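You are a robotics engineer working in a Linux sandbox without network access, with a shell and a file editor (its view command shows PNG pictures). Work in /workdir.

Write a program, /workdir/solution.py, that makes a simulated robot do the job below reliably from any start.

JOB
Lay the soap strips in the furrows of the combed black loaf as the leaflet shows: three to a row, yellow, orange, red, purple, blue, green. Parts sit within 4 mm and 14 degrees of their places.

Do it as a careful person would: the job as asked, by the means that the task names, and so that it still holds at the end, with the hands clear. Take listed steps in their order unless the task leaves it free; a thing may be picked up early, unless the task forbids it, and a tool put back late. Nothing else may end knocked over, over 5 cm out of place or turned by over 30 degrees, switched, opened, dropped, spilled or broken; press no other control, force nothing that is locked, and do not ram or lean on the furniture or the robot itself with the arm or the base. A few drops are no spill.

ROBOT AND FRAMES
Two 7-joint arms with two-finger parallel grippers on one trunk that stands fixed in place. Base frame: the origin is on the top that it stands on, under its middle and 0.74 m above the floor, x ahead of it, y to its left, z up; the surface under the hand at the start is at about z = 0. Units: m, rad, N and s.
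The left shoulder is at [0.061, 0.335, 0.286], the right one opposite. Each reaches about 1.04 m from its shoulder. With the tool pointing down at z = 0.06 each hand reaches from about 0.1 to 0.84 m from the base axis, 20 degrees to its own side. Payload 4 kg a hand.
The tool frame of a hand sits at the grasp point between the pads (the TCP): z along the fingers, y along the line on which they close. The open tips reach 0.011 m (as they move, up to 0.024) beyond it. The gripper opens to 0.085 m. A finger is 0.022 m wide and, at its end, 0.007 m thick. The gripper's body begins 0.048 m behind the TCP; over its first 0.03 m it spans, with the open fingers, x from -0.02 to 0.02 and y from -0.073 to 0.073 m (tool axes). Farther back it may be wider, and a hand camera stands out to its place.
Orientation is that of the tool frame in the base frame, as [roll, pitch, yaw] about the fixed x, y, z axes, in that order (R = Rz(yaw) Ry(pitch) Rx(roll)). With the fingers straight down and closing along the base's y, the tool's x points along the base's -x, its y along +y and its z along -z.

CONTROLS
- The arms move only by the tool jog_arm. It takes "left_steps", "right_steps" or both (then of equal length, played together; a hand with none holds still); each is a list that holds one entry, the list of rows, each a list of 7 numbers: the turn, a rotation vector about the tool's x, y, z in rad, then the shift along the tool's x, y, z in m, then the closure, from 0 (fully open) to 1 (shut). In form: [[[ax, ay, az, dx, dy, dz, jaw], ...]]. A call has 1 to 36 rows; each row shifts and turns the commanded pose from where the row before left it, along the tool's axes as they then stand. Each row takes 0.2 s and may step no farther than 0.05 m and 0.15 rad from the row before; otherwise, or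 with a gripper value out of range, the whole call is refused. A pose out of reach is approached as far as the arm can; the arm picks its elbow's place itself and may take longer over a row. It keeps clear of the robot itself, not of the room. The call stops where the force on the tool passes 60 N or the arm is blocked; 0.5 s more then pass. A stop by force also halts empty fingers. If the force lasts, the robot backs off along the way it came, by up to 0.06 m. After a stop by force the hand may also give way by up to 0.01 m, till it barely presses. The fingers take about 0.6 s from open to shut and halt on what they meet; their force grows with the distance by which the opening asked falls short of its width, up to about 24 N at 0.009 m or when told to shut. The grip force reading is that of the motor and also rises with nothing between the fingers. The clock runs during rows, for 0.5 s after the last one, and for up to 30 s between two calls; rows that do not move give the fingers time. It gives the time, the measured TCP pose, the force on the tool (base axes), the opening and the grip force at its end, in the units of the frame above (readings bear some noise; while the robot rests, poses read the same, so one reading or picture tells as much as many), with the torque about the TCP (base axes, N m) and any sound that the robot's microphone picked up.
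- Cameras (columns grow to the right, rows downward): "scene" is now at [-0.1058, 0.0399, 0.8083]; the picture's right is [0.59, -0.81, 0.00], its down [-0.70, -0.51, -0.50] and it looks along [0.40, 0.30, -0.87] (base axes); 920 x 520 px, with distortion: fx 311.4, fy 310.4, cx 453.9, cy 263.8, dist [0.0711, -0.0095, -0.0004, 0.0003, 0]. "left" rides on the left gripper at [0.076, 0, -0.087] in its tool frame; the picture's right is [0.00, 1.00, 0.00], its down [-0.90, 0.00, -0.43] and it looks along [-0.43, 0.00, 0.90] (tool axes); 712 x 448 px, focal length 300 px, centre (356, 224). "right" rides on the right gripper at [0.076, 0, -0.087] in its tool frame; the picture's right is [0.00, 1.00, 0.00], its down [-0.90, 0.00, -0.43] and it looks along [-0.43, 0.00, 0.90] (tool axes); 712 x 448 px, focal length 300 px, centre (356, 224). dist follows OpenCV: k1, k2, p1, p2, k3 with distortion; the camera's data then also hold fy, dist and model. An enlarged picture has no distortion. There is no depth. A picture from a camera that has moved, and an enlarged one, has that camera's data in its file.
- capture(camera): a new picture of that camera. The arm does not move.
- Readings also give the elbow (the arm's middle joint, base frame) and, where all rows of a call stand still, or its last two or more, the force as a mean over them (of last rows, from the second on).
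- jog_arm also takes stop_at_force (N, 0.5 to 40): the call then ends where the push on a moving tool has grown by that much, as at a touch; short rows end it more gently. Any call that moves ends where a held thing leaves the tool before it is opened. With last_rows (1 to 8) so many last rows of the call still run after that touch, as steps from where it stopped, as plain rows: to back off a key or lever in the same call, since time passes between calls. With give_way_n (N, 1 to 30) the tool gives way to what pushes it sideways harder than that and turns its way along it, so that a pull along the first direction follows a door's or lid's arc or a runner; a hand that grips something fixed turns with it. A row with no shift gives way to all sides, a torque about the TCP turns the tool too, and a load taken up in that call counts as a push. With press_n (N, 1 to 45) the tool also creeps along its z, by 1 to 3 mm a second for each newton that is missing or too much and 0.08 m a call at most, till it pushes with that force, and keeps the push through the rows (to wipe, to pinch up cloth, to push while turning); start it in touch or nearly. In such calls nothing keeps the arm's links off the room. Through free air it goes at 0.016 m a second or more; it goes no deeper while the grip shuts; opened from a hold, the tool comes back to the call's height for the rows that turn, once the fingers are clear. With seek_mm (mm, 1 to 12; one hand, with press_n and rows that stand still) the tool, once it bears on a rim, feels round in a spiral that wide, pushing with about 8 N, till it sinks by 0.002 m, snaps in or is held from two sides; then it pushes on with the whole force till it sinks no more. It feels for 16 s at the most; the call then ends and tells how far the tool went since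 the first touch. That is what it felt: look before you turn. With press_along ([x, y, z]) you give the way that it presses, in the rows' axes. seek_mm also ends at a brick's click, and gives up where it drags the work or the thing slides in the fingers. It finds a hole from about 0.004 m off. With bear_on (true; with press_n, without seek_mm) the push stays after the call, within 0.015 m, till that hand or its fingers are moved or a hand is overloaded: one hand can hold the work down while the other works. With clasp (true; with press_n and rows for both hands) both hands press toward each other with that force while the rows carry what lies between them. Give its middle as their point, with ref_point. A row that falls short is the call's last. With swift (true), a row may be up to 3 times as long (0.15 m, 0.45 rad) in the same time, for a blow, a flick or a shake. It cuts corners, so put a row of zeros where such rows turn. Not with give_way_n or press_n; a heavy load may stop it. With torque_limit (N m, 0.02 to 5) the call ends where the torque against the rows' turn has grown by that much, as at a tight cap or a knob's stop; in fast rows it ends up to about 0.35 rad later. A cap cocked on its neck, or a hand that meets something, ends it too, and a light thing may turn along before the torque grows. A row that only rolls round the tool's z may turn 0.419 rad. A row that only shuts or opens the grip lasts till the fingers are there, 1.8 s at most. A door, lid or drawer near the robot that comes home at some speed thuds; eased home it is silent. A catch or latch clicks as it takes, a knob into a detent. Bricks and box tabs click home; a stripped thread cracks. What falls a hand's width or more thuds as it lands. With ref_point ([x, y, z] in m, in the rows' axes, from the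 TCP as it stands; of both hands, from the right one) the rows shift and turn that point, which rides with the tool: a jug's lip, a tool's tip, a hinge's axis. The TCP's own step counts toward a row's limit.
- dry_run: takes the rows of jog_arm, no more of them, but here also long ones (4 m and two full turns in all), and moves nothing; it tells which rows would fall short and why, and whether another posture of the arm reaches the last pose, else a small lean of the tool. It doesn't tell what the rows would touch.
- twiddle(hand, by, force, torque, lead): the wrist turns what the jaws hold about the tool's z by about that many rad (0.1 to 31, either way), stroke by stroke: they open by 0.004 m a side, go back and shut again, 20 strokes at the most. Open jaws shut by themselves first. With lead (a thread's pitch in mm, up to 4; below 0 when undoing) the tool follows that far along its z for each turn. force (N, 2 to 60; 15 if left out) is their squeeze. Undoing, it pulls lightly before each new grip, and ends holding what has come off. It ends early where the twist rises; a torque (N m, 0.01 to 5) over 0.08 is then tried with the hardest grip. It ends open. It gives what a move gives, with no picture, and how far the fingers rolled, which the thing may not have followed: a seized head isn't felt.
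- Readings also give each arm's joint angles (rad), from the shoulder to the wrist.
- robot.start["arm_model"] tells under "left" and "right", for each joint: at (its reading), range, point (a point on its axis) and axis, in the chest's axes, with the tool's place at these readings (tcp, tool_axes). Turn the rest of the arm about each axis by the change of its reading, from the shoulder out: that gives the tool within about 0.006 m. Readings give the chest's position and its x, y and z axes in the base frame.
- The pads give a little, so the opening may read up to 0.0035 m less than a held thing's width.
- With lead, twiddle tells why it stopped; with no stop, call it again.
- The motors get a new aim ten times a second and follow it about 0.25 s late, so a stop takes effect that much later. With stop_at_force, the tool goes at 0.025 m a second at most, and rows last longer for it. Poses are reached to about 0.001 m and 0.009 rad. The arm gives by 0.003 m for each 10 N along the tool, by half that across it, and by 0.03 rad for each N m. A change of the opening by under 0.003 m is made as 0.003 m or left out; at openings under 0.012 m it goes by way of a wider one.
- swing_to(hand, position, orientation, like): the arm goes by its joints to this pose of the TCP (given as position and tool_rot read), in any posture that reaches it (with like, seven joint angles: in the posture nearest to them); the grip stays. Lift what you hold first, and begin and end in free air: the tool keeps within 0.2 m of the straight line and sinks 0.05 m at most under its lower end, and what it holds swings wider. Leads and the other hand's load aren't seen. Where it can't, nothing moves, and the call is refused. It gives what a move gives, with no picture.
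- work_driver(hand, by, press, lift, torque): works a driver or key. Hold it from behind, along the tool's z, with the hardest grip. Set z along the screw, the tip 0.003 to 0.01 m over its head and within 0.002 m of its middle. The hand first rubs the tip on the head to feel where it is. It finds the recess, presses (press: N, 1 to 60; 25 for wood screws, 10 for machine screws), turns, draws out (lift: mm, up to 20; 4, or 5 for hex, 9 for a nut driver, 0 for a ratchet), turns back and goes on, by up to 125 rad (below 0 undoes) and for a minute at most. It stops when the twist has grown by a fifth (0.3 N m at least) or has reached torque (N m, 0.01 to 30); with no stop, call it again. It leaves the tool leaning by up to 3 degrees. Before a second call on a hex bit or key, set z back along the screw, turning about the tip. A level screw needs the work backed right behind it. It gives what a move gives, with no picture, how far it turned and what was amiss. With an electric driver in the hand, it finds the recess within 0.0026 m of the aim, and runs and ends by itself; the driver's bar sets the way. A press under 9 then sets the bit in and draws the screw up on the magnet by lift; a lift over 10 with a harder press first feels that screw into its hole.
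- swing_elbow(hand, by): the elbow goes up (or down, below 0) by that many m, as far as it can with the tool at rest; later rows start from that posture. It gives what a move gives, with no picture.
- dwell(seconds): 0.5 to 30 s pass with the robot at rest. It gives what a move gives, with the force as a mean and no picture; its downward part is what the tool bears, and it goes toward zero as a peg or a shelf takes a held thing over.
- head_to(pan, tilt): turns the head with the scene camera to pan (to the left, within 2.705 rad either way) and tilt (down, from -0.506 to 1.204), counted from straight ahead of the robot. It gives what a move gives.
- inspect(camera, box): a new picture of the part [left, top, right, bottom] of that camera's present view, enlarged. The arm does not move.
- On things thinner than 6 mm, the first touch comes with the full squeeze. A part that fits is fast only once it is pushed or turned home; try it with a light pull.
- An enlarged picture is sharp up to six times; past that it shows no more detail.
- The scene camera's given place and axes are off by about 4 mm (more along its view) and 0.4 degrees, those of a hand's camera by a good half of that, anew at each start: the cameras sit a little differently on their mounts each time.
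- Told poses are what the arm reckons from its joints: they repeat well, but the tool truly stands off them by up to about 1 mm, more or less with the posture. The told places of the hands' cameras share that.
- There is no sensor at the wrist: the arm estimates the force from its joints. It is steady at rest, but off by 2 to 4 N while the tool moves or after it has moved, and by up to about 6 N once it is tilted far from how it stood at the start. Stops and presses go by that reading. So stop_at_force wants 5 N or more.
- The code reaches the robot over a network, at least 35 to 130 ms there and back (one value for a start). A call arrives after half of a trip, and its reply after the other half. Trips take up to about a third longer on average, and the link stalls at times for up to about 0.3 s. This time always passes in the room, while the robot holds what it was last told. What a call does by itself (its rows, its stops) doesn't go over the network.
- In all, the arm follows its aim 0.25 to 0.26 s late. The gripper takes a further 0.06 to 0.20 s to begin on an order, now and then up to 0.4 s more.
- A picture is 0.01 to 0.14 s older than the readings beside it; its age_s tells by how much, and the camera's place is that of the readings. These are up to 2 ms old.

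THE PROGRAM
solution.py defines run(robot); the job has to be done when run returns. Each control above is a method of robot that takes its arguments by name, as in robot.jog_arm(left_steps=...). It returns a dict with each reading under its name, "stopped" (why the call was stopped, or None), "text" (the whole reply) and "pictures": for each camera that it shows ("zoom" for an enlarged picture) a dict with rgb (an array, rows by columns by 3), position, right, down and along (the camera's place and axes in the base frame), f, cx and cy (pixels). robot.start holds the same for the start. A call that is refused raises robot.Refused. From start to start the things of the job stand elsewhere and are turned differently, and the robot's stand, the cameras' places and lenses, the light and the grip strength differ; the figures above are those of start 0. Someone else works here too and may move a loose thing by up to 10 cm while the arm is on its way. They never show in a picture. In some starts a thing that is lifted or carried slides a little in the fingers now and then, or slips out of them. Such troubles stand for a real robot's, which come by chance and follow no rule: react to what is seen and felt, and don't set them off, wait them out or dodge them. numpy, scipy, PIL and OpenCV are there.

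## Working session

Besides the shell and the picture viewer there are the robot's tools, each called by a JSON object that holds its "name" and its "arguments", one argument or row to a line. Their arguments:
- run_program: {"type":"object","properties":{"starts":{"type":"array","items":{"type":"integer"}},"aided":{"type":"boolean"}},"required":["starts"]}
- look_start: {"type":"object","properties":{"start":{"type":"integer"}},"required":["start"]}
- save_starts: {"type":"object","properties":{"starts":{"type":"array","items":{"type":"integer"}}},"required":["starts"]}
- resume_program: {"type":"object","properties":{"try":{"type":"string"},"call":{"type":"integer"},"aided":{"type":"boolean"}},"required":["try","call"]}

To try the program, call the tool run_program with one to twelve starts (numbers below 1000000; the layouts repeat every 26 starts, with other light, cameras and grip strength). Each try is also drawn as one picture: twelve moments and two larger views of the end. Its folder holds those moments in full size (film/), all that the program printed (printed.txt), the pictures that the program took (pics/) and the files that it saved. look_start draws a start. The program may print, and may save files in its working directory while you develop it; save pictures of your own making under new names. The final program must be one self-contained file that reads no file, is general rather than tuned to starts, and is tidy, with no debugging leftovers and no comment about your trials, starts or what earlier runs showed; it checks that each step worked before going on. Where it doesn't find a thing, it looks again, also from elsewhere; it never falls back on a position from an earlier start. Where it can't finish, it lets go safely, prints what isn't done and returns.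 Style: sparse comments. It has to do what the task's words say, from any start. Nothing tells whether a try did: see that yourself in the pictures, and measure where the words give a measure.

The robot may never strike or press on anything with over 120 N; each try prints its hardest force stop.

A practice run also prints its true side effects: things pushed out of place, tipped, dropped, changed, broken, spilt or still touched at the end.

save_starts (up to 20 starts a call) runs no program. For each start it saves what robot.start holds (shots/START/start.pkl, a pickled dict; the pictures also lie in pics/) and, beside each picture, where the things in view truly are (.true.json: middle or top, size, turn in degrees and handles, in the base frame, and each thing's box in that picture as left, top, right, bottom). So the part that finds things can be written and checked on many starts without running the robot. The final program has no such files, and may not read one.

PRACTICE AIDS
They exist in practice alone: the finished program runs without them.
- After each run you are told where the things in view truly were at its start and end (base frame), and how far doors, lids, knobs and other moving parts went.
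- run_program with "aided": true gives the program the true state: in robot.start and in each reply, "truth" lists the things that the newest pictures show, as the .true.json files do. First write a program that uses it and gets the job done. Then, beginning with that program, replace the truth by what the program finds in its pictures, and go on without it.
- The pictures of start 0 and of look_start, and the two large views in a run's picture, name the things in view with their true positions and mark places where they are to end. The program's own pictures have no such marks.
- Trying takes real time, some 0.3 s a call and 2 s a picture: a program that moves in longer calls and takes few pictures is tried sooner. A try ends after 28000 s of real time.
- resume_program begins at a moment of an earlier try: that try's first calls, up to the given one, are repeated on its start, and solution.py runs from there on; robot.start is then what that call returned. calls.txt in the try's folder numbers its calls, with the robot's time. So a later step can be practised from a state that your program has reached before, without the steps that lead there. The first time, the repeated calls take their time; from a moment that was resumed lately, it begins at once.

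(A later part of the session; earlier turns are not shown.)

```bash
cd /workdir && cat src/c_arm.py && sed -n 1,330p src/d_job.py
```

```text
# ---------------------------------------------------------------- arms

class Arm:
    def __init__(self, robot, side):
        self.robot, self.side = robot, side
        start, model = robot.start, robot.start['arm_model'][side]
        chest = np.eye(4)
        chest[:3] = np.array([*start['chest axes'], start['chest position']]).T
        self.zero, self.pivots = np.array(model['at']), apply(chest, model['point'])
        axes = np.array(model['axis']) @ chest[:3, :3].T
        self.axes = axes / np.linalg.norm(axes, axis=1, keepdims=True)
        self.tool = np.eye(4)
        self.tool[:3, :3] = Rotation.from_matrix(chest[:3, :3] @ np.array(model['tool_axes']).T).as_matrix()
        self.tool[:3, 3] = apply(chest, [model['tcp']])[0]
        self.base = self.pivots[0, :2]
        self.column = Solid(frame(*self.base), 0, 0, 0, 0, 0, 0.29, 0.048)
        self.read(start)
        self.camera = inv(self.pose) @ camera_pose(start['pictures'][side])
        self.opening = min(self.width, SPAN)
        self.mount, self.cast, self.calibrated = np.zeros(6), None, False
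        self.parked, self.held, self.load = False, None, None
        self.asides = []   # where the camera has seen held strips, across the fingers

    def read(self, reply):
        self.pose = frame(*reply[self.side + '_position'], *reply[self.side + '_tool_rot'][::-1])
        self.q = np.array(reply[self.side + '_joint angles'])
        self.width = reply[self.side + '_grip_width']
        return reply

    def forward(self, q):
        """Tool poses, joint points and joint axes for rows of joint angles."""
        R, t = np.tile(np.eye(3), (len(q), 1, 1)), np.zeros((len(q), 3))
        points, axes = [], []
        for pivot, axis, angle in zip(self.pivots, self.axes, (q - self.zero).T[..., None, None]):
            points.append(R @ pivot + t)
            axes.append(R @ axis)
            K = np.cross(np.eye(3), axis)
            R = R @ (np.eye(3) + np.sin(angle) * K + (1 - np.cos(angle)) * K @ K)
            t = points[-1] - R @ pivot
        T = np.tile(np.eye(4), (len(q), 1, 1))
        T[:, :3, :3], T[:, :3, 3] = R, t
        return T @ self.tool, np.stack(points, 1), np.stack(axes, 1)

    def solve(self, poses, seed=None, slack=0.0):
        """Elbow-up joint angles for the poses, and whether they keep off the limits."""
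        if seed is None:
            wrist = poses[:, :2, 3] - 0.31 * poses[:, :2, 2] - self.base
            q = np.tile([0, 0.5, 0, 1.5, 0, 1.1, 0], (len(poses), 1))
            q[:, 0] = np.arctan2(wrist[:, 1], wrist[:, 0]) * self.axes[0, 2]
        else:
            q = np.array(np.broadcast_to(seed, (len(poses), 7)))
        free, miss = [0, 1, 3, 4, 5, 6], np.ones(len(poses))
        for _ in range(20):
            rest = np.flatnonzero(miss > 1e-4)
            if not len(rest):
                break
            T, points, axes = self.forward(q[rest])
            error = np.c_[poses[rest, :3, 3] - T[:, :3, 3],
                          0.3 * turns(poses[rest, :3, :3] @ T[:, :3, :3].swapaxes(1, 2))]
            J = np.concatenate([np.cross(axes, T[:, None, :3, 3] - points), 0.3 * axes], 2)[:, free]
            step = np.linalg.solve(J @ J.swapaxes(1, 2) + 1e-5 * np.eye(6), J @ error[..., None])[..., 0]
            q[np.ix_(rest, free)] += step / np.maximum(1, np.abs(step).max(1, keepdims=True) / 0.6)
            miss[rest] = np.linalg.norm(error, axis=1)
        if seed is None:
            q = (q + np.pi) % (2 * np.pi) - np.pi
        return q, (miss < 1e-3) & ((q + slack > (-2.7, -1, -1, 0.35, -2.0, 0.2, -3.4))
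                                   & (q - slack < (2.7, 1.7, 1, 2.47, 2.0, 1.98, 3.4))).all(1)

    def room(self, poses, solids, opening, load=None, q=None):
        """Clearance of the hand, of a strip in it, and, given joint angles, of the links."""
        points, radii = hand_balls(opening)
        if load is not None:
            points, radii = np.vstack([points, apply(load, SPINE)]), np.r_[radii, np.full(len(SPINE), WIDTH / 2)]
        placed = apply(poses, points)
        least = clearance(placed, radii, solids)
        least[(placed[..., 2] - 1.3 * radii * (radii > WIDTH)).min(1) < 0.0015] = -0.01
        if q is not None:
            least = np.minimum(least, clearance(self.links(q)[:, 2:], 0.052, solids))
        return least

    def links(self, q):
        """Points along the upper arm and the forearm."""
        joints = self.forward(q)[1]
        return np.stack([joints[:, a] + t * (joints[:, b] - joints[:, a])
                         for a, b, ts in ((1, 3, (0, 0.3, 0.6, 0.8)), (3, 5, np.linspace(0, 1, 7))) for t in ts], 1)

    def body(self, radius=0.055):
        shoulder, elbow, wrist = self.forward(self.q[None])[1][0, [1, 3, 5]]
        return [capsule(shoulder, elbow, radius), capsule(elbow, wrist, radius),
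                capsule(wrist, apply(self.pose, [(0, 0, -0.11)])[0], radius),
                Solid(self.pose, -0.025, 0.1, -0.065, 0.065, -0.18, -0.05),
                Solid(self.pose, -0.05, 0.05, -0.03, 0.03, -0.05, 0.03)]

    def effort(self, q, start=None):
        return (np.abs(q - (self.q if start is None else start)) * (1.5, 1.5, 0, 1, 1, 1, 1)).max(-1)

    def swing(self, q0, q1):
        q = np.linspace(q0, q1, 2 + int(np.abs(q1 - q0).max() / 0.006))
        return self.forward(q)[0], q

    def route(self, goal, q_goal, solids):
        """Legs of a free way to the goal: straight up, round by the joints, straight down."""
        opening = max(self.opening, self.width)
        ends = self.room(np.stack([self.pose, goal]), solids, opening, self.held).min()
        inward = np.r_[self.base - self.pose[:2, 3], 0]
        for height, back, tuck in ((0, 0, 0), (0.17, 0, 0), (0.21, 0, 0), (0.19, 0.2, 0), (0.27, 0, 0), (0.27, 0.3, 0),
                                   (0.27, 0, 1), (0.36, 0, 0), (0.36, 0.3, 1), (0.36, 0, 1)):
            a, b = (raised(T, max(0, height - T[2, 3])) for T in (self.pose, goal))
            a = shifted(a, back * inward)
            (qa, qb), solved = self.solve(np.stack([a, b]), np.stack([self.q, q_goal]), np.inf)
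            tucked = [np.array([q[0], 0.15, 0, 1.9, 0, 1.09, q[6]]) for q in (qa, qb)] * tuck
            stops = [qa, *tucked, qb]
            path, q = (np.concatenate(part) for part in zip(*map(self.swing, stops, stops[1:])))
            t = np.linspace(0, 1, len(path))[:, None]
            path = shifted(path, (1 - t) * (a - path[0])[:3, 3] + t * (b - path[-1])[:3, 3])
            path[0], path[-1] = a, b
            some = thinned(path, 0.012, 0.08)
            if not solved.all() or self.room(path[some], solids, opening, self.held, q[some]).min() < 0.018:
                continue
            legs = [line(self.pose, a), path, line(b, goal)]
            if min(self.room(leg[::3], solids, opening, self.held).min() for leg in legs[::2]) >= min(ends - 0.002, 0.006):
                yield [leg for leg in legs if leg is path or len(leg) > 2]

    def rows(self, legs, step, turn):
        jaw = float(np.clip(1 - self.opening / SPAN, 0, 1))
        rows, last = [], self.pose
        for leg in legs:
            for pose in leg[thinned(leg, step, turn)[1:]]:
                change, last = inv(last) @ pose, pose
                rows.append([*map(float, turns(change[:3, :3])), *map(float, change[:3, 3]), jaw])
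            rows.append([0.0] * 6 + [jaw])
        return rows

    def can(self, legs):
        for coarse in (1, 1.5, 2, 3, 5, 8):
            rows = self.rows(legs, 0.04 * coarse, 0.125 * coarse)
            if len(rows) <= 36:
                try:
                    return 'fall short' not in self.robot.dry_run(**{self.side + '_steps': [rows]})['text']
                except self.robot.Refused:
                    break
        return False

    def jog(self, rows, **options):
        self.parked = False
        for i in range(0, len(rows), 36):
            reply = self.read(self.robot.jog_arm(**{self.side + '_steps': [rows[i:i + 36]]}, **options))
            if reply['stopped']:
                raise Trouble(f'{self.side} arm {reply["stopped"]}')
            if self.held is not None and self.width < 0.006:
                raise Trouble(f'the strip has slipped from the {self.side} hand')

    def follow(self, legs, step=0.04, **options):
        self.jog(self.rows(legs, step, 0.125), **options)
        if np.linalg.norm((self.pose - legs[-1][-1])[:3, 3]) > 0.004:
            self.grip(self.opening)
        if np.linalg.norm((self.pose - legs[-1][-1])[:3, 3]) > 0.008:
            raise Trouble(f'{self.side} arm fell short')

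    def move(self, goal, step=0.025, **options):
        self.follow([line(self.pose, goal)], step, **options)

    def settle(self, goal, within=0.0006):
        for _ in range(3):
            if np.abs((self.pose - goal)[:3, 3]).max() < within:
                break
            self.move(goal)

    def grip(self, opening):
        self.opening = opening
        self.jog(self.rows([self.pose[None]] * 2, 1, 1))

    def close_up(self, view, points):
        pixels = view.project(points)
        size = (view.width, view.height)
        return self.view([*(pixels.min(0) - 8).clip(0, size), *(pixels.max(0) + 8).clip(0, size)])

    def view(self, box=None):
        if box is None:
            picture = self.robot.capture(camera=self.side)['pictures'][self.side]
            self.pose = camera_pose(picture) @ inv(self.camera)
        else:
            picture = self.robot.inspect(camera=self.side, box=[int(b) for b in box])['pictures']['zoom']
        view = View(picture, self.pose, self.mount, self.width)
        if self.cast is None:
            self.cast = view.cast()
        view.balance(self.cast)
        return view


# ---------------------------------------------------------------- the job

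def tool_at(tips):
    """Tool poses, fingers down, from frames at the fingertips."""
    return tips @ DOWN @ frame(z=-TIP)


def grip_table(offsets, pitches, rolls):
    """Grips in a strip's frame, the strip as it then sits in the tool, and what each costs."""
    offset, pitch, roll, flip = grid(offsets, deg(pitches), deg(rolls), (0, np.pi))
    z = np.maximum(GRIP_Z, 0.003 + 0.009 * np.sin(abs(pitch)) + (OPEN / 2 + 0.0076) * np.sin(abs(roll)))
    grips, level = (tool_at(frame(offset, 0, z, pitch=pitch, roll=r) @ frame(yaw=flip)) for r in (roll, 0))
    return grips, inv(level), 40 * abs(offset) + 3 * abs(pitch) + 6 * abs(roll)


UPRIGHT_GRIPS = grip_table((0, -0.012, 0.012, -0.023, 0.023), (0,), (0, -5, 5, -10, 10))
LEANING_GRIPS = grip_table((0, -0.016, 0.016, -0.032, 0.032), (-12, 12, -24, 24, -36, 36, -48, 48), (0, -8, 8))
PLAIN_GRIPS = grip_table((0,), (0,), (0,))
END_GRIPS = grip_table((0, -0.03, 0.03), (0, -24, 24, -42, 42), (0,))
RAKE_GRIPS = [np.concatenate(pair) for pair in zip(*(grip_table((-0.033 * s,), (-51 * s,), (0,)) for s in (1, -1)))]

SLOTS = list(itertools.product(range(6), range(3)))


def colour_of(slot):
    return list(COLOURS)[slot[0]]


class Strip:
    def __init__(self, colour, tumbled):
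        self.colour, self.tumbled = colour, tumbled
        self.pose, self.scale, self.whole = None, np.inf, False
        self.stamp, self.checked, self.failures = -1, False, 0


class Job:
    def __init__(self, robot):
        self.robot = robot
        self.arms = [Arm(robot, 'left'), Arm(robot, 'right')]
        self.mould = self.bench = None
        self.strips, self.placers = [], []
        self.laid, self.askew = set(), set()   # seats that hold a strip; those of them where it could not be set right
        self.unsure = False    # whether something may lie astray on the loaf
        self.tumbled = set()   # colours whose latest strip to leave a hand may lie the wrong way up
        self.cells = self.seen = self.weights = None
        self.outlooks, self.pictures = {}, 0
        self.falls, self.steps, self.setbacks, self.regrips, self.mends = [], 0, 0, 0, 0

    @property
    def wary(self):
        """Whether a hold that cannot be measured well is still worth a new grip."""
        return self.regrips < 3

    # -- the room

    def fixtures(self):
        solids = MAST + [arm.column for arm in self.arms]
        if self.mould is None:
            return solids + [Solid(frame(), 0.1, 1, -1.2, 1.2, 0, 0.12), Solid(frame(), -1, 1, -0.68, -2, 0, 2)]
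        solids += mould_solids(self.mould) + bench_solids(self.bench)
        if self.laid:
            solids.append(Solid(self.mould, -0.043, 0.043, -0.146, 0.146, 0, FLOOR_Z + HEIGHT))
        return solids

    def solids(self, without=None):
        return self.fixtures() + [strip_solid(s.pose) for s in self.strips if s is not without]

    def seat(self, slot, mould=None):
        return (self.mould if mould is None else mould) @ frame(FURROWS[slot[0]], SEATS[slot[1]], FLOOR_Z, np.pi / 2)

    # -- getting about

    def other(self, arm):
        return self.arms[arm is self.arms[0]]

    def travel(self, arm, goal, q, then=()):
        """Take a hand to the goal, if it can get there and on through the legs in then."""
        if not self.other(arm).parked:
            self.park(self.other(arm))
        return self.go(arm, goal, q, then)

    def go(self, arm, goal, q, then=()):
        for legs in itertools.islice(arm.route(goal, q, self.solids() + self.other(arm).body(0.03)), 5):
            if arm.can(legs + list(then)):
                arm.follow(legs)
                return True
        return False

    def park(self, arm):
        x, out, z, yaw = grid((0.16, 0.26), (0.46, 0.34, 0.22), (0.33, 0.4), deg(np.arange(0, 360, 30)))
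        poses = frame(x, arm.base[1] + out * np.sign(arm.base[1]), z, yaw) @ DOWN
        q, ok = arm.solve(poses)
        ok &= arm.room(poses, self.fixtures(), SPAN, q=q) > 0.025
        order = np.argsort(arm.effort(q) + 0.3 * abs(q[:, 6]) - 8 * out + 99 * ~ok)
        if not any(self.go(arm, poses[i], q[i]) for i in order[:4]):
            with suppress(Trouble):
                arm.move(raised(arm.pose, max(0, 0.26 - arm.pose[2, 3])))
            self.swing(arm, poses[order[0]], q[order[0]])
        arm.parked = True

    def swing(self, arm, pose, q):
        try:
            arm.read(self.robot.swing_to(
                hand=arm.side, position=pose[:3, 3].tolist(), like=q.tolist(),
                orientation=Rotation.from_matrix(pose[:3, :3]).as_euler('xyz').tolist()))
        except self.robot.Refused as refusal:
            raise Trouble(f'{arm.side} arm cannot swing: {refusal}')

    def switch_cost(self, arm):
        return 0.0 if self.other(arm).parked else 2.0

    # -- the mould

    def find_mould(self):
        picture = self.robot.start['pictures']['scene']
        for pan in (0.0, 0.6, -0.6, 0.3, None):
            score, pose = spot_mould(View(picture), (0.42, 0.0), (0.22, 0.75), deg(np.arange(-30, 31, 2)))
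            if score > 1.3:
                self.mould = self.bench = pose
                break
            if pan is None:
                raise Trouble('the loaf was not found')
            for arm in self.arms:
                if not arm.parked:
                    self.park(arm)
            self.robot.head_to(pan=pan, tilt=1.05)
            picture = self.robot.capture(camera='scene')['pictures']['scene']
        corners, self.placers = np.stack([self.seat(slot) for slot in itertools.product((0, 5), (0, 2))]), []
        for arm in sorted(self.arms, key=lambda arm: np.linalg.norm(arm.base - pose[:2, 3])):
            ok = [arm.solve(tool_at(raised(corners @ turn, z)))[1] for turn in (np.eye(4), FLIP) for z in (0.01, 0.1)]
            if np.all(np.reshape(ok, (2, 2, 4)).all(1).any(0)):
                self.placers.append(arm)
        if not self.placers:
            raise Trouble('the loaf is out of reach')
        views = self.calibrate(self.placers[0])
        self.bench = self.mould
        x, y = grid(np.arange(-0.45, 0.31, 0.03), np.arange(-0.57, 0.58, 0.03))
        cells = apply(self.bench, np.c_[x, y, np.full(len(x), 0.012)])
        free = clearance(cells[:, None], 0, self.fixtures()) > 0.008
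        self.cells, self.seen = cells[free], np.zeros(free.sum(), bool)
        self.weights = np.where((np.hypot(x, y) < 0.42) & (x < 0.17) & (abs(y) < 0.37), 1, 0.1)[free]
        for view in views:
            self.take_stock(self.placers[0], view)

    def calibrate(self, arm):
        """Measure the mould and this hand's camera against each other, from several sides."""
        x, y, z, yaw = np.array([(0.0, 0.05, 0.26, -90), (-0.02, -0.08, 0.18, 90), (0.0, -0.05, 0.26, 90),
                                 (0.02, 0.08, 0.18, -90), (-0.04, 0.0, 0.24, 180), (0.04, 0.0, 0.3, 20)]).T
        poses = self.mould @ frame(x, y, z, deg(yaw)) @ DOWN
        q, ok = arm.solve(poses)
        order = [i for i in np.argsort(q[:, 6] * -np.sign(arm.q[6] or 1)) if ok[i]]
        views = [arm.view() for i in order if self.travel(arm, poses[i], q[i])]
        if len(views) < 3:
            raise Trouble(f'the {arm.side} hand cannot look round the loaf')
        arm.cast = np.median([view.cast() for view in views], 0)
        widest = max(views, key=lambda view: view.shows(apply(self.mould, RIM_POINTS)).sum())
        _, rough = spot_mould(widest, self.mould[:2, 3], (0.025, 0.025), heading(self.mould) + deg(np.arange(-3, 4)))
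        mould, mount, _, agree = fit_rim(views, rough, np.zeros(6), (0.007, 0.004, 0.002))
        if agree.min() < 0.4:
            raise Trouble('the rim of the mould could not be measured')
        self.mould, arm.mount, arm.calibrated, arm.asides = mould, mount, True, []
        for view in views:
            view.balance(arm.cast)
        return views

    def check_mould(self, arm, view):
        """The mould's pose as this picture has it; it is looked for anew if it has gone."""
        mould, _, expected, agree = fit_rim([view], self.mould, windows=(0.004 if arm.calibrated else 0.007, 0.002))
        if ((expected >= 25) & (agree < 0.3)).any():
            self.refind_mould(arm)
            raise Trouble('the mould was not where it had been')
        return mould

    def refind_mould(self, arm):
        arm.move(raised(arm.pose, max(0, 0.24 - arm.pose[2, 3])))
        for arm in [arm] if arm.held is not None else self.placers:
            for z, yaw in ((0.33, 180), (0.33, 90), (0.33, -90), (0.33, 20)):
                pose = self.mould @ frame(z=z, yaw=deg(yaw)) @ frame(0.04) @ DOWN
                (q,), (ok,) = arm.solve(pose[None])
                if not (ok and self.travel(arm, pose, q)):
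                    continue
                view = arm.view()
                _, rough = spot_mould(view, self.mould[:2, 3], (0.12, 0.12), heading(self.mould) + deg(np.arange(-40, 41, 2)))
                mould, _, expected, agree = fit_rim([view], rough)
                if (expected > (50, 20)).all() and agree.min() > 0.45:
                    self.mould, self.outlooks = mould, {}
                    return

    # -- the strips on the bench

    def observe(self, arm):
        view = arm.view()
        self.check_mould(arm, view)
        self.take_stock(arm, view)
        return view

    def take_stock(self, arm, view):
        self.pictures += 1
        screens = self.fixtures() + self.other(arm).body()
        if arm.held is not None:
            screens.append(strip_solid(arm.pose @ arm.held))
        hidden = view.hidden(screens, HEIGHT / 2)
        self.seen |= view.shows(self.cells, screens, 20) & (np.linalg.norm(self.cells - view.eye, axis=1) < 0.55)
        for fit in sorted(find_strips(view, hidden, self.tumbled), key=lambda fit: -fit.shown):
            known = [s for s in self.strips if s.colour == fit.colour and apart(s.pose, fit.pose)[0] < 0.025]
            strip = min(known, key=lambda s: apart(s.pose, fit.pose)[0], default=Strip(fit.colour, fit.colour in self.tumbled))
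            if strip.stamp == self.pictures:
                continue
            if not known:
                self.strips.append(strip)
            strip.stamp = self.pictures
            changed = known and fit.whole and (np.array(apart(strip.pose, fit.pose)) > (0.008, 0.1)).any()
            close = fit.scale < 0.0011 and (fit.whole or strip.failures > 1 and fit.shown > 0.5)
            if changed or close or (fit.whole, -fit.scale) >= (strip.whole, -strip.scale):
                turned = known and np.cos(heading(strip.pose) - heading(fit.pose)) < 0
                strip.pose = fit.pose @ FLIP if turned else fit.pose
                strip.scale, strip.whole, strip.checked = fit.scale, fit.whole, close
        for strip in list(self.strips):
            spine = apply(strip.pose, SPINE)
            if strip.stamp != self.pictures and view.shows(spine).all() and np.linalg.norm(spine[5] - view.eye) < 0.5:
                if not (view.silhouette(apply(strip.pose, SHAPE), 3) & hidden).any():
                    self.forget(strip)

    def forget(self, strip):
        self.strips.remove(strip)
        self.doubt(strip.pose, 0.16)

    def doubt(self, pose, radius):
        self.seen &= np.linalg.norm(self.cells[:, :2] - pose[:2, 3], axis=1) > radius
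        self.outlooks = {}

    def outlook(self, arm, points, spacing, heights):
        """Tool poses round some points, and which of the points the camera would see from each."""
        low, high = points[:, :2].min(0) - 0.1, points[:, :2].max(0) + 0.1
        x, y, z, yaw, pitch = grid(np.arange(low[0], high[0], spacing), np.arange(low[1], high[1], spacing),
                                   heights, deg(np.arange(0, 360, 45)) + heading(self.bench), deg((0, 25, -20)))
        poses = frame(x, y, z, yaw, pitch) @ DOWN @ frame(*-CAMERA[:3, 3])
        local = apply(inv(poses @ CAMERA), points)
        a, b, c = local.transpose(2, 0, 1)
        span = np.linalg.norm(local, axis=-1)
        shown = (abs(a) < c) & (b > -0.64 * c) & (b < 0.06 * c) & (span < np.minimum(0.53, 1.6 * z[:, None]))
        keep = np.flatnonzero(shown.any(1) & (np.hypot(x - arm.base[0], y - arm.base[1]) < 0.85))
        q, ok = arm.solve(poses[keep])
        keep, q = keep[ok], q[ok]
        i, j = np.nonzero(shown[keep])
        eyes = np.c_[x, y, z][keep][i]
        for s in self.fixtures():
            clear = ~s.blocks(eyes, points[j] - eyes, 0.006)
            i, j, eyes = i[clear], j[clear], eyes[clear]
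        shown = np.zeros((len(keep), len(points)), bool)
        shown[i, j] = True
        return SimpleNamespace(arm=arm, poses=poses[keep], q=q, shown=shown, span=span[keep].mean(1))

    def look_from_best(self, outlooks, merits):
        """The picture from the best viewpoint that can be reached; those tried are struck off."""
        merit, which, index = (np.concatenate(part) for part in zip(
            *[(m, np.full(len(m), k), np.arange(len(m))) for k, m in enumerate(merits)]))
        refusals = 0
        for n in np.argsort(-merit)[:150]:
            o, i = outlooks[which[n]], index[n]
            if merit[n] <= 0 or refusals > 10:
                break
            o.shown[i] = False
            if o.arm.room(o.poses[i, None], self.solids(), OPEN, o.arm.held, o.q[i, None])[0] > 0.025:
                o.arm.opening = OPEN if o.arm.held is None else 0.0
                if self.travel(o.arm, o.poses[i], o.q[i]):
                    return self.observe(o.arm)
                refusals += 1
        return None

    def look_at(self, strip, arm):
        points = apply(strip.pose, SHAPE[[0, 8, 16, 24, 4, 12, 20, 28]])
        outlooks = [self.outlook(a, points, 0.045, (0.2, 0.27)) for a in (arm, self.other(arm))]
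        jitter = np.random.default_rng(self.pictures)
        self.look_from_best(outlooks, [
            o.shown.mean(1) ** 8 / (o.arm.effort(o.q) + 15 * o.span + self.switch_cost(o.arm) + 4 * (o.arm is not arm)
                                    + min(strip.failures, 3) * jitter.random(len(o.q))) for o in outlooks])
        strip.failures += not strip.checked

    def missing(self, colour):
        return 3 - sum(colour_of(slot) == colour for slot in self.laid) - sum(s.colour == colour for s in self.strips)

    def look_further(self):
        """Look at a part of the bench that has not been seen; whether there was one."""
        arms = [arm for arm in self.arms if arm.held is not None] or self.arms
        for arm in arms:
            if arm not in self.outlooks:
                self.outlooks[arm] = self.outlook(arm, self.cells, 0.1, (0.28, 0.38))
        outlooks = [self.outlooks[arm] for arm in arms]
        gains = [o.shown @ (self.weights * ~self.seen) for o in outlooks]
        return self.look_from_best(outlooks, [(gain > 0.25) * gain / (2 + o.arm.effort(o.q) + self.switch_cost(o.arm))
                                              for o, gain in zip(outlooks, gains)]) is not None

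    def survey(self, enough):
        for _ in range(16):
            if enough() or not self.look_further():
                break
        return enough()

    # -- choosing what to do

    def grips(self, pose, arms, table, solids, margin=MARGIN):
        """Grips of a table that fit a strip at this pose, cheapest first."""
        options = []
        for arm in arms:
            poses = pose @ table[0]
            q, ok = arm.solve(poses)
            which = np.flatnonzero(ok)
            room = arm.room(poses[which], solids, OPEN, q=q[which]) if len(which) else []
            for i, gap in zip(which, room):
                if gap >= margin:
                    cost = table[2][i] + 200 * max(0, 0.014 - gap) + 0.5 * arm.effort(q[i]) + self.switch_cost(arm)
                    options.append(SimpleNamespace(arm=arm, grip=table[0][i], held=table[1][i], q=q[i], gap=gap,
                                                   cost=cost + 3 * max(0, abs(q[i, 6]) - 2.5) + 3 * max(0, 0.4 - q[i, 5])))
        return sorted(options, key=lambda option: option.cost)

    def way_out(self, option, pose, solids):
        """Find the straight way by which the hand comes to a grip and leaves with the strip."""
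        arm, at = option.arm, pose @ option.grip
        lying = clearance(apply(pose, SPINE)[None], WIDTH / 2, solids)[0]
        back = -at[:3, 2]
        for away in (back, np.array([0, 0, 1.0]), (back + [0, 0, 1]) / 2):
            hover = shifted(at, 0.09 * away)
            (q,), (ok,) = arm.solve(hover[None])
            way = line(at, hover)[::3]
            if (ok and abs(q - option.q).max() < 1 and arm.room(way, solids, OPEN).min() >= MARGIN
                    and clearance(apply(way @ inv(option.grip), SPINE), WIDTH / 2, solids).min() >= min(0.003, lying - 0.0005)):
                option.away, option.hover, option.q_hover = 0.09 * away, hover, q
                return True
```

```bash
cd /workdir && sed -n 330,660p src/d_job.py
```

```text
                return True
        return False

    def options(self, strip, lay=True, tables=(UPRIGHT_GRIPS, LEANING_GRIPS), arms=None):
        """Workable grips on a strip, cheapest first; those marked direct can lay it at once."""
        solids = self.solids(without=strip)
        for table in tables:
            options = self.grips(strip.pose, arms or self.arms, table, solids)
            for option in options:
                option.level = lay and option.grip[2, 2] < -0.9999
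                option.direct = option.level and option.arm in self.placers
                option.cost += 6 * (not option.direct) + 2 * strip.failures
            jitter = np.random.default_rng(strip.failures).random(len(options)) * 2 * min(strip.failures, 4)
            for i in np.argsort([option.cost for option in options] + jitter)[:60]:
                if self.way_out(options[i], strip.pose, solids):
                    yield options[i]

    def can_grip(self, pose, arms, table, solids, margin):
        return any(self.way_out(option, pose, solids) for option in self.grips(pose, arms, table, solids, margin)[:6])

    # -- handling a strip

    def screened(self, strip, tool):
        eye = (tool @ CAMERA)[:3, 3]
        return any(s.blocks(eye, apply(strip.pose, SHAPE) - eye, 0.005).any() for s in self.fixtures())

    def lower(self, arm, goal, away, guarded):
        """Go down a straight way, feeling for contact over the last part."""
        if guarded < away[2]:
            arm.move(shifted(goal, away * guarded / away[2]))
        arm.move(goal, 0.01, stop_at_force=10)

    def close_on(self, arm, strip, held):
        arm.grip(0.0)
        if not 0.0105 < arm.width < 0.018:
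            raise Trouble(f'the fingers found no {strip.colour} strip between them')
        arm.held, arm.load = held if held[0, 0] > 0 else held @ FLIP, strip

    def release(self, arm, opening, away):
        arm.held = None
        self.tumbled = self.tumbled - {arm.load.colour} | ({arm.load.colour} if arm.load.tumbled else set())
        arm.grip(opening)
        arm.move(shifted(arm.pose, away))

    def pick(self, strip, lay=True, **which):
        """Take up a strip. Returns the grip used, or None if things have to be planned anew."""
        for option in itertools.islice(self.options(strip, lay, **which), 14):
            arm, screened = option.arm, self.screened(strip, option.hover)
            if screened and not strip.checked:
                return self.look_at(strip, arm)
            arm.opening = OPEN
            if self.travel(arm, option.hover, option.q_hover, [line(option.hover, strip.pose @ option.grip)]):
                break
        else:
            strip.failures += not lay
            return self.drag(strip) if lay else None
        planned, view = strip.pose, self.observe(arm)
        if strip not in self.strips or (np.array(apart(planned, strip.pose)) > (0.006, 0.09)).any():
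            return None
        if not strip.checked:
            return self.look_at(strip, arm)
        option.posture = None
        if strip.tumbled and option.level and not screened:
            option.posture = posture(arm.close_up(view, apply(strip.pose, SHAPE)), strip.colour, strip.pose)
        goal, solids = strip.pose @ option.grip, self.solids(without=strip)
        gap = arm.room(line(goal, shifted(goal, option.away))[::3], solids, OPEN).min()
        strip.failures += 1
        if gap < MARGIN - 0.001:
            return None
        for other in self.strips:
            other.checked = False
        if gap < 0.012:
            arm.move(shifted(goal, option.away))
        self.lower(arm, goal, option.away, 0.02 if gap > 0.012 else 0.07)
        arm.settle(goal, 0.0008)
        self.close_on(arm, strip, option.held)
        self.strips.remove(strip)
        option.width = arm.width
        if arm.width > 0.0138:
            strip.tumbled = True
        elif option.posture and option.posture.upright:
            strip.tumbled = False
        option.direct = option.direct and not strip.tumbled and self.measure_hold(arm)
        arm.move(shifted(arm.pose, option.away))
        return option

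    def measure_hold(self, arm):
        """Measure how the strip sits in the fingers, still on the bench; whether it can be laid so."""
        view, lying = arm.view(), arm.pose @ arm.held
        lying[2, 3] = 0
        mask = view.mask(arm.load.colour) & view.silhouette(apply(lying, SHAPE * (1.2, 1.4, 1)))
        front, rear = strip_ends(view, arm.load.colour, lying)
        if mask.sum() < 300 or not abs(front - rear) < 0.003:
            return not self.wary
        fit = fit_strip([Outline(view, mask, np.zeros_like(mask), lying)], lying)
        arm.asides.append((inv(lying) @ fit.pose)[1, 3])
        arm.held = inv(arm.pose) @ lying @ frame((front + rear) / 2, np.median(arm.asides))
        return True

    def check_hold(self, arm, view, width):
        """Follow a slide of the strip along the fingers; whether it is still held well enough to lay."""
        along = slide(view, arm.load.colour, arm.pose @ arm.held)
        if abs(along) > 0.0012:
            arm.held = arm.held @ frame(along)
        return abs(arm.width - width) < 0.0006 and not (self.wary and np.isnan(along))

    def turn_over(self, option):
        """Give the held strip a quarter turn toward upright, and put it down."""
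        arm = option.arm
        taker = self.hand_over(arm, np.sign(option.posture.top @ (arm.pose @ arm.held)[:3, 1]))
        taker.load.tumbled = not (option.posture.on_side and 0.014 < option.width < 0.0151)
        self.set_down(taker)

    def hand_over(self, arm, side):
        """Pass the held strip to the other hand, which comes at it from this side (+1 or -1 along its y)."""
        taker, solids = self.other(arm), self.solids()
        turned = arm.held @ frame(z=WIDTH / 2, roll=-side * np.pi / 2) @ frame(z=-HEIGHT / 2)
        spots = self.cells[self.weights == 1][::3]
        spots = spots[clearance(spots[:, None], 0, mould_solids(self.mould), 0.1) > 0.08]
        spot, z, yaw, lean = grid(np.arange(len(spots)), (0.1, 0.17, 0.24), deg(np.arange(0, 360, 30)), deg((30, 45, 60)))
        gives = frame(*spots[spot, :2].T, z, yaw, roll=side * lean) @ inv(arm.held)
        q, ok = arm.solve(gives)
        gives, q, z = gives[ok], q[ok], z[ok]
        gripped = inv(arm.held)[0, 3]
        grip = tool_at(frame(gripped - np.copysign(0.03, gripped), 0, 0.005, np.array([0, np.pi])))
        takes = ((gives @ turned)[:, None] @ grip).reshape(-1, 4, 4)
        back = frame(z=-0.09)
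        q_take, ok = taker.solve(takes @ back)
        q, z = np.repeat(q, 2, 0), np.repeat(z, 2)
        strain = sum(np.maximum(0, np.abs(a[:, 3:] - (1.4, 0, 1.1, 0)) - (0.8, 1.5, 0.6, 2.4)).sum(1) for a in (q, q_take))
        between = np.linalg.norm(arm.links(q)[:, None] - taker.links(q_take)[:, :, None], axis=-1).min((1, 2))
        ok &= between > 0.22
        order = np.flatnonzero(ok)[np.argsort((8 * strain + 8 * z - 10 * between + 0.3 * arm.effort(q))[ok])]
        tries = 0
        for i in order[:300]:
            give, take = gives[i // 2], takes[i]
            ways = [(a, np.stack([T, T @ back]), *a.solve(np.stack([T, T @ back]), seed))
                    for a, T, seed in ((arm, give, q[i]), (taker, take, q_take[i]))]
            if not all(ok.all() and a.room(poses, solids, OPEN, q=joints).min() > 0.025 for a, poses, joints, ok in ways):
                continue
            tries += 1
            taker.opening = OPEN
            if tries > 6:
                break
            if (self.travel(arm, give, q[i], [line(give, give @ back)])
                    and self.go(taker, take @ back, q_take[i], [line(take @ back, take)])):
                take = arm.pose @ turned @ grip[i % 2]
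                taker.move(take, 0.015)
                taker.settle(take)
                self.close_on(taker, arm.load, inv(taker.pose) @ arm.pose @ turned)
                self.release(arm, OPEN, -0.09 * arm.pose[:3, 2])
                return taker
        raise Trouble('the hands cannot meet')

    def lay(self, option, slot):
        """Carry the held strip in from the bare side to its seat. Returns False if it has to be gripped anew."""
        arm = option.arm
        tips = FLOOR_Z + HEIGHT + 0.0011 if slot[0] else RIM_Z + 0.0025

        def way_in(mould, turn, out):
            aim = self.seat(slot, mould) @ turn @ inv(arm.held)
            goal = tool_at(frame(*aim[:2, 3], tips, heading(aim @ DOWN)))
            above = raised(goal, FLOOR_Z + 0.02 - tips)
            return shifted(above, -(FURROWS[slot[0]] + out) * mould[:3, 0] + (0, 0, 0.004)), above, goal

        ways, outs = (np.eye(4), FLIP) * 3, np.repeat((0.08, 0.06, 0.04), 2)
        gates = np.stack([way_in(self.mould, turn, out)[0] for turn, out in zip(ways, outs)])
        q, ok = arm.solve(gates)
        for i in np.argsort(arm.effort(q) + 2 * (abs(q[:, 6]) > 2.6) - 40 * outs):
            gate, above, goal = way_in(self.mould, ways[i], outs[i])
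            if ok[i] and self.travel(arm, gate, q[i], [line(gate, above), line(above, goal)]):
                break
        else:
            return False
        view = arm.view()
        mould = self.check_mould(arm, view)
        if self.wary and apart(self.seat(slot, mould), self.seat(slot))[0] > 0.0025:
            arm.calibrated = False
        if not (arm.calibrated and self.check_hold(arm, view, option.width)):
            return False
        _, above, goal = way_in(mould, ways[i], outs[i])
        self.unsure = True
        arm.follow([line(arm.pose, above), line(above, goal)], 0.025)
        blocked = arm.pose[2, 3] > goal[2, 3] + 0.0025
        if blocked or not self.check_hold(arm, arm.view(), option.width):
            arm.follow([line(arm.pose, above), line(above, gate)], 0.02)
            self.unsure, self.setbacks = blocked, self.setbacks + blocked
            return False
        arm.settle(way_in(mould, ways[i], outs[i])[2], 0.0005)
        self.release(arm, LOOSE, [0, 0, 0.085] + (arm.pose @ arm.held - arm.pose)[:3, 3] * (1, 1, 0) - 0.028 * arm.pose[:3, 0])
        self.unsure = not self.seat_well(arm, slot, self.seat(slot, mould))
        if self.unsure:
            self.tumbled.add(colour_of(slot))
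        return True

    def spots(self, arm, solids, fussy):
        """Free places for the held strip, with the way down to them; if fussy, only those good to lay it from."""
        cell, yaw = grid(np.flatnonzero(self.seen), deg(np.arange(0, 360, 30)))
        spots = frame(*self.cells[cell, :2].T, 0, yaw)
        free = clearance(apply(spots, SPINE), 0, solids, 0.04)
        unknown = np.linalg.norm(self.cells[:, None] - self.cells[~self.seen], axis=-1).min(1, initial=1)
        keep = (free > 0.022) & (unknown[cell] > 0.05) & ((self.weights[cell] > 0.5) | (not fussy))
        spots, free, grip = spots[keep], free[keep], inv(arm.held)
        q, ok = arm.solve(spots @ grip)
        cost = 0.5 * arm.effort(q) + 3 * np.linalg.norm(spots[:, :2, 3] - self.mould[:2, 3], axis=1) - 60 * free
        for i in np.flatnonzero(ok)[np.argsort(cost[ok])][:250]:
            way = SimpleNamespace(arm=arm, grip=grip, q=q[i], goal=raised(spots[i] @ grip, 0.001))
            if arm.room(spots[i, None] @ grip, solids, OPEN, q=q[i, None])[0] < 0.008:
                continue
            grips = self.grips(spots[i], self.placers, PLAIN_GRIPS, solids, 0.012) if fussy else ()
            if (not fussy or any(abs(o.q[6]) < 2.7 and o.q[5] > 0.35 for o in grips)) and self.way_out(way, spots[i], solids):
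                yield way

    def set_down(self, arm, keep_clear=()):
        """Put the held strip on a free spot of the bench."""
        for fussy in (True, True, True, False, False):
            for way in itertools.islice(self.spots(arm, self.solids() + list(keep_clear), fussy), 6):
                if self.travel(arm, way.hover, way.q_hover, [line(way.hover, way.goal)]):
                    self.lower(arm, way.goal, way.away, 0.02)
                    self.release(arm, OPEN, way.away)
                    self.observe(arm)
                    return
            if not self.look_further() and not fussy:
                self.park(arm)
        raise Trouble('there is no free spot to put a strip down')

    def drags(self, strip):
        """Straight drags, fingertips on the strip, to where it can be gripped; the best first."""
        fixtures, others = self.fixtures(), [s for s in self.strips if s is not strip]
        along = np.add.outer((90, -90), (0, -2, 2, -4.5, 4.5, -8, 8)).ravel()
        angles = np.r_[heading(self.bench) + deg(np.r_[along, np.arange(0, 360, 30)]), heading(strip.pose) + np.array([0, np.pi])]
        steps = np.arange(0, 0.3, 0.02)
        yaw, lean, at, aside = grid(deg(np.arange(0, 360, 30)) + heading(self.bench), deg((0, -2.5, 4, 7, 15, 25, -15)),
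                                    (0, -0.022, 0.022), (0, -0.004, 0.004))
        touch = apply(strip.pose, np.c_[at, aside, np.full(len(at), HEIGHT - 0.003)])
        hands = tool_at(frame(*touch.T, yaw, lean))
        room = self.arms[0].room(hands, fixtures, 0.0)
        elbowing = np.maximum(0, 0.004 - self.arms[0].room(hands, [strip_solid(s.pose) for s in others], 0.0))
        bother = 3 * abs(lean) + 15 * abs(at) + 100 * abs(aside) + 600 * elbowing
        margin = np.clip(room.max() - 0.001, 0.0015, MARGIN)
        plans = []
        for angle in angles:
            moves = steps[:, None] * [np.cos(angle), np.sin(angle), 0]
            poses = shifted(np.tile(strip.pose, (len(steps), 1, 1)), moves)
            spines = apply(poses, SPINE)
            free = clearance(spines, WIDTH / 2, fixtures)
            gaps = {s: clearance(spines, 0, [strip_solid(s.pose)]) - WIDTH / 2 for s in others}
            alive, least = np.flatnonzero(room > margin), room.copy()
            for k, move in list(enumerate(moves))[1:]:
                if free[k] < min(0.004, free[0] - 0.0005) or not len(alive):
                    break
                least[alive] = np.minimum(least[alive], self.arms[0].room(shifted(hands[alive], move), fixtures, 0.0))
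                alive = alive[least[alive] > margin]
                if not len(alive):
                    break
                blockers = [s for s in others if gaps[s][:k + 1].min() < min(0.012, gaps[s][0] - 0.001)]
                costs = bother[alive] + 400 * np.maximum(0, 0.012 - least[alive])
                plan = dict(move=move, goal=poses[k], blockers=blockers, hands=hands[alive[np.argsort(costs)]],
                            lane=[strip_solid(T) for T in poses[:k + 1]])
                plans.append(SimpleNamespace(**plan, final=True, cost=8 * steps[k] + 4 * len(blockers) + costs.min()))
                if k == 1:
                    eased = self.arms[0].room(shifted(hands, move), fixtures, 0.0).max()
                    if eased > room.max() + 0.001:
                        plans.append(SimpleNamespace(**plan, final=False, cost=100 - 1000 * eased + 4 * len(blockers)))
        for plan in sorted(plans, key=lambda plan: plan.cost):
            solids = fixtures + [strip_solid(s.pose) for s in others if s not in plan.blockers]
            if plan.final and not self.can_grip(plan.goal, self.arms, END_GRIPS, solids, 0.009):
                continue
            for arm in sorted(self.arms, key=lambda arm: (not arm.calibrated, self.switch_cost(arm))):
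                stops = [raised(plan.hands, 0.13), plan.hands, shifted(plan.hands, plan.move), raised(shifted(plan.hands, plan.move), 0.13)]
                q, ok = arm.solve(stops[0])
                for stop in stops[1:]:
                    ok &= arm.solve(stop, q)[1]
                for i in np.flatnonzero(ok)[:2]:
                    legs = [line(a[i], b[i]) for a, b in zip(stops, stops[1:])]
                    if arm.room(np.concatenate(legs[::2])[::3], fixtures, 0.0).min() > margin:
                        yield SimpleNamespace(**vars(plan), arm=arm, q=q[i], legs=legs)

    def drag(self, strip):
        """Draw a strip out of a spot that is too tight for the fingers."""
        for plan in itertools.islice(self.drags(strip), 40):
            arm = plan.arm
            if plan.blockers:
                if not any(self.options(plan.blockers[0])):
                    continue
                option = self.pick(plan.blockers[0], lay=False)
                return option and self.set_down(option.arm, plan.lane)
            if not strip.checked:
                return self.look_at(strip, arm)
            arm.opening = 0.0
            if self.travel(arm, plan.legs[0][0], plan.q, plan.legs):
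                break
        else:
            return self.rake(strip)
        planned = strip.pose
        self.observe(arm)
        if strip in self.strips and apart(planned, strip.pose)[0] < 0.003:
            self.stroke(arm, plan.legs[0][-1], plan.move, 0.13)
            strip.pose, strip.checked, strip.whole = plan.goal, False, False
            self.observe(arm)

    def stroke(self, arm, touch, move, height):
        """Press the shut fingertips on a strip, draw it along slowly and go up again."""
        self.lower(arm, raised(touch, 0.007), np.array([0, 0, height - 0.007]), 0.7 * height)
        arm.follow([line(arm.pose, touch), line(touch, shifted(touch, move))], 0.003, stop_at_force=35)
        arm.move(raised(shifted(touch, move), height), 0.02)

    def rakes(self, strip, arm, held):
        """Ways to hook a strip from behind with a held one: in, back and out again."""
        solids = self.solids(without=strip)
        reach, steep = grid(np.arange(0.017, -0.035, -0.003), deg((47, 51, 55, 59)))
        lying = strip.pose if strip.pose[:3, 1] @ self.bench[:3, 0] > 0 else strip.pose @ FLIP
        low = lying @ frame(0, reach, 0.003, np.pi / 2, steep) @ frame(-LENGTH / 2) @ inv(held)
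        high = raised(low[steep == steep.max()], 0.047)
        room, gate = arm.room(low, solids, WIDTH, held), high[np.argmax(arm.room(high, solids, WIDTH, held))]
        first = np.argmax(room - (reach < reach[0]))
        for last in np.flatnonzero((room > 0.005) & (reach < 0) & ((inv(self.bench) @ lying)[0, 3] > 0.1))[::-1]:
            stops = np.stack([raised(gate, 0.07), gate, low[first], low[last], gate, raised(gate, 0.07)])
            legs = [line(a, b) for a, b in zip(stops, stops[1:])]
            q, ok = arm.solve(stops)
            if ok.all() and arm.room(np.concatenate(legs), solids, WIDTH, held).min() > 0.004:
                yield legs, q[0]

    def rake(self, strip):
        """Draw a strip out from under the leaflet's ledge, with another strip for a longer finger."""
        held = next(held for held in RAKE_GRIPS[1] if held[0, 0] > 0 and held[0, 3] > 0)
        which = dict(tables=[RAKE_GRIPS], arms=[arm for arm in self.arms if any(self.rakes(strip, arm, held))])
        helpers = {s: next((o.cost for o in self.options(s, **which)), np.inf)
                   for s in self.strips if s is not strip and which['arms']}
        if min(helpers.values(), default=np.inf) == np.inf:
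            strip.failures += 1
```

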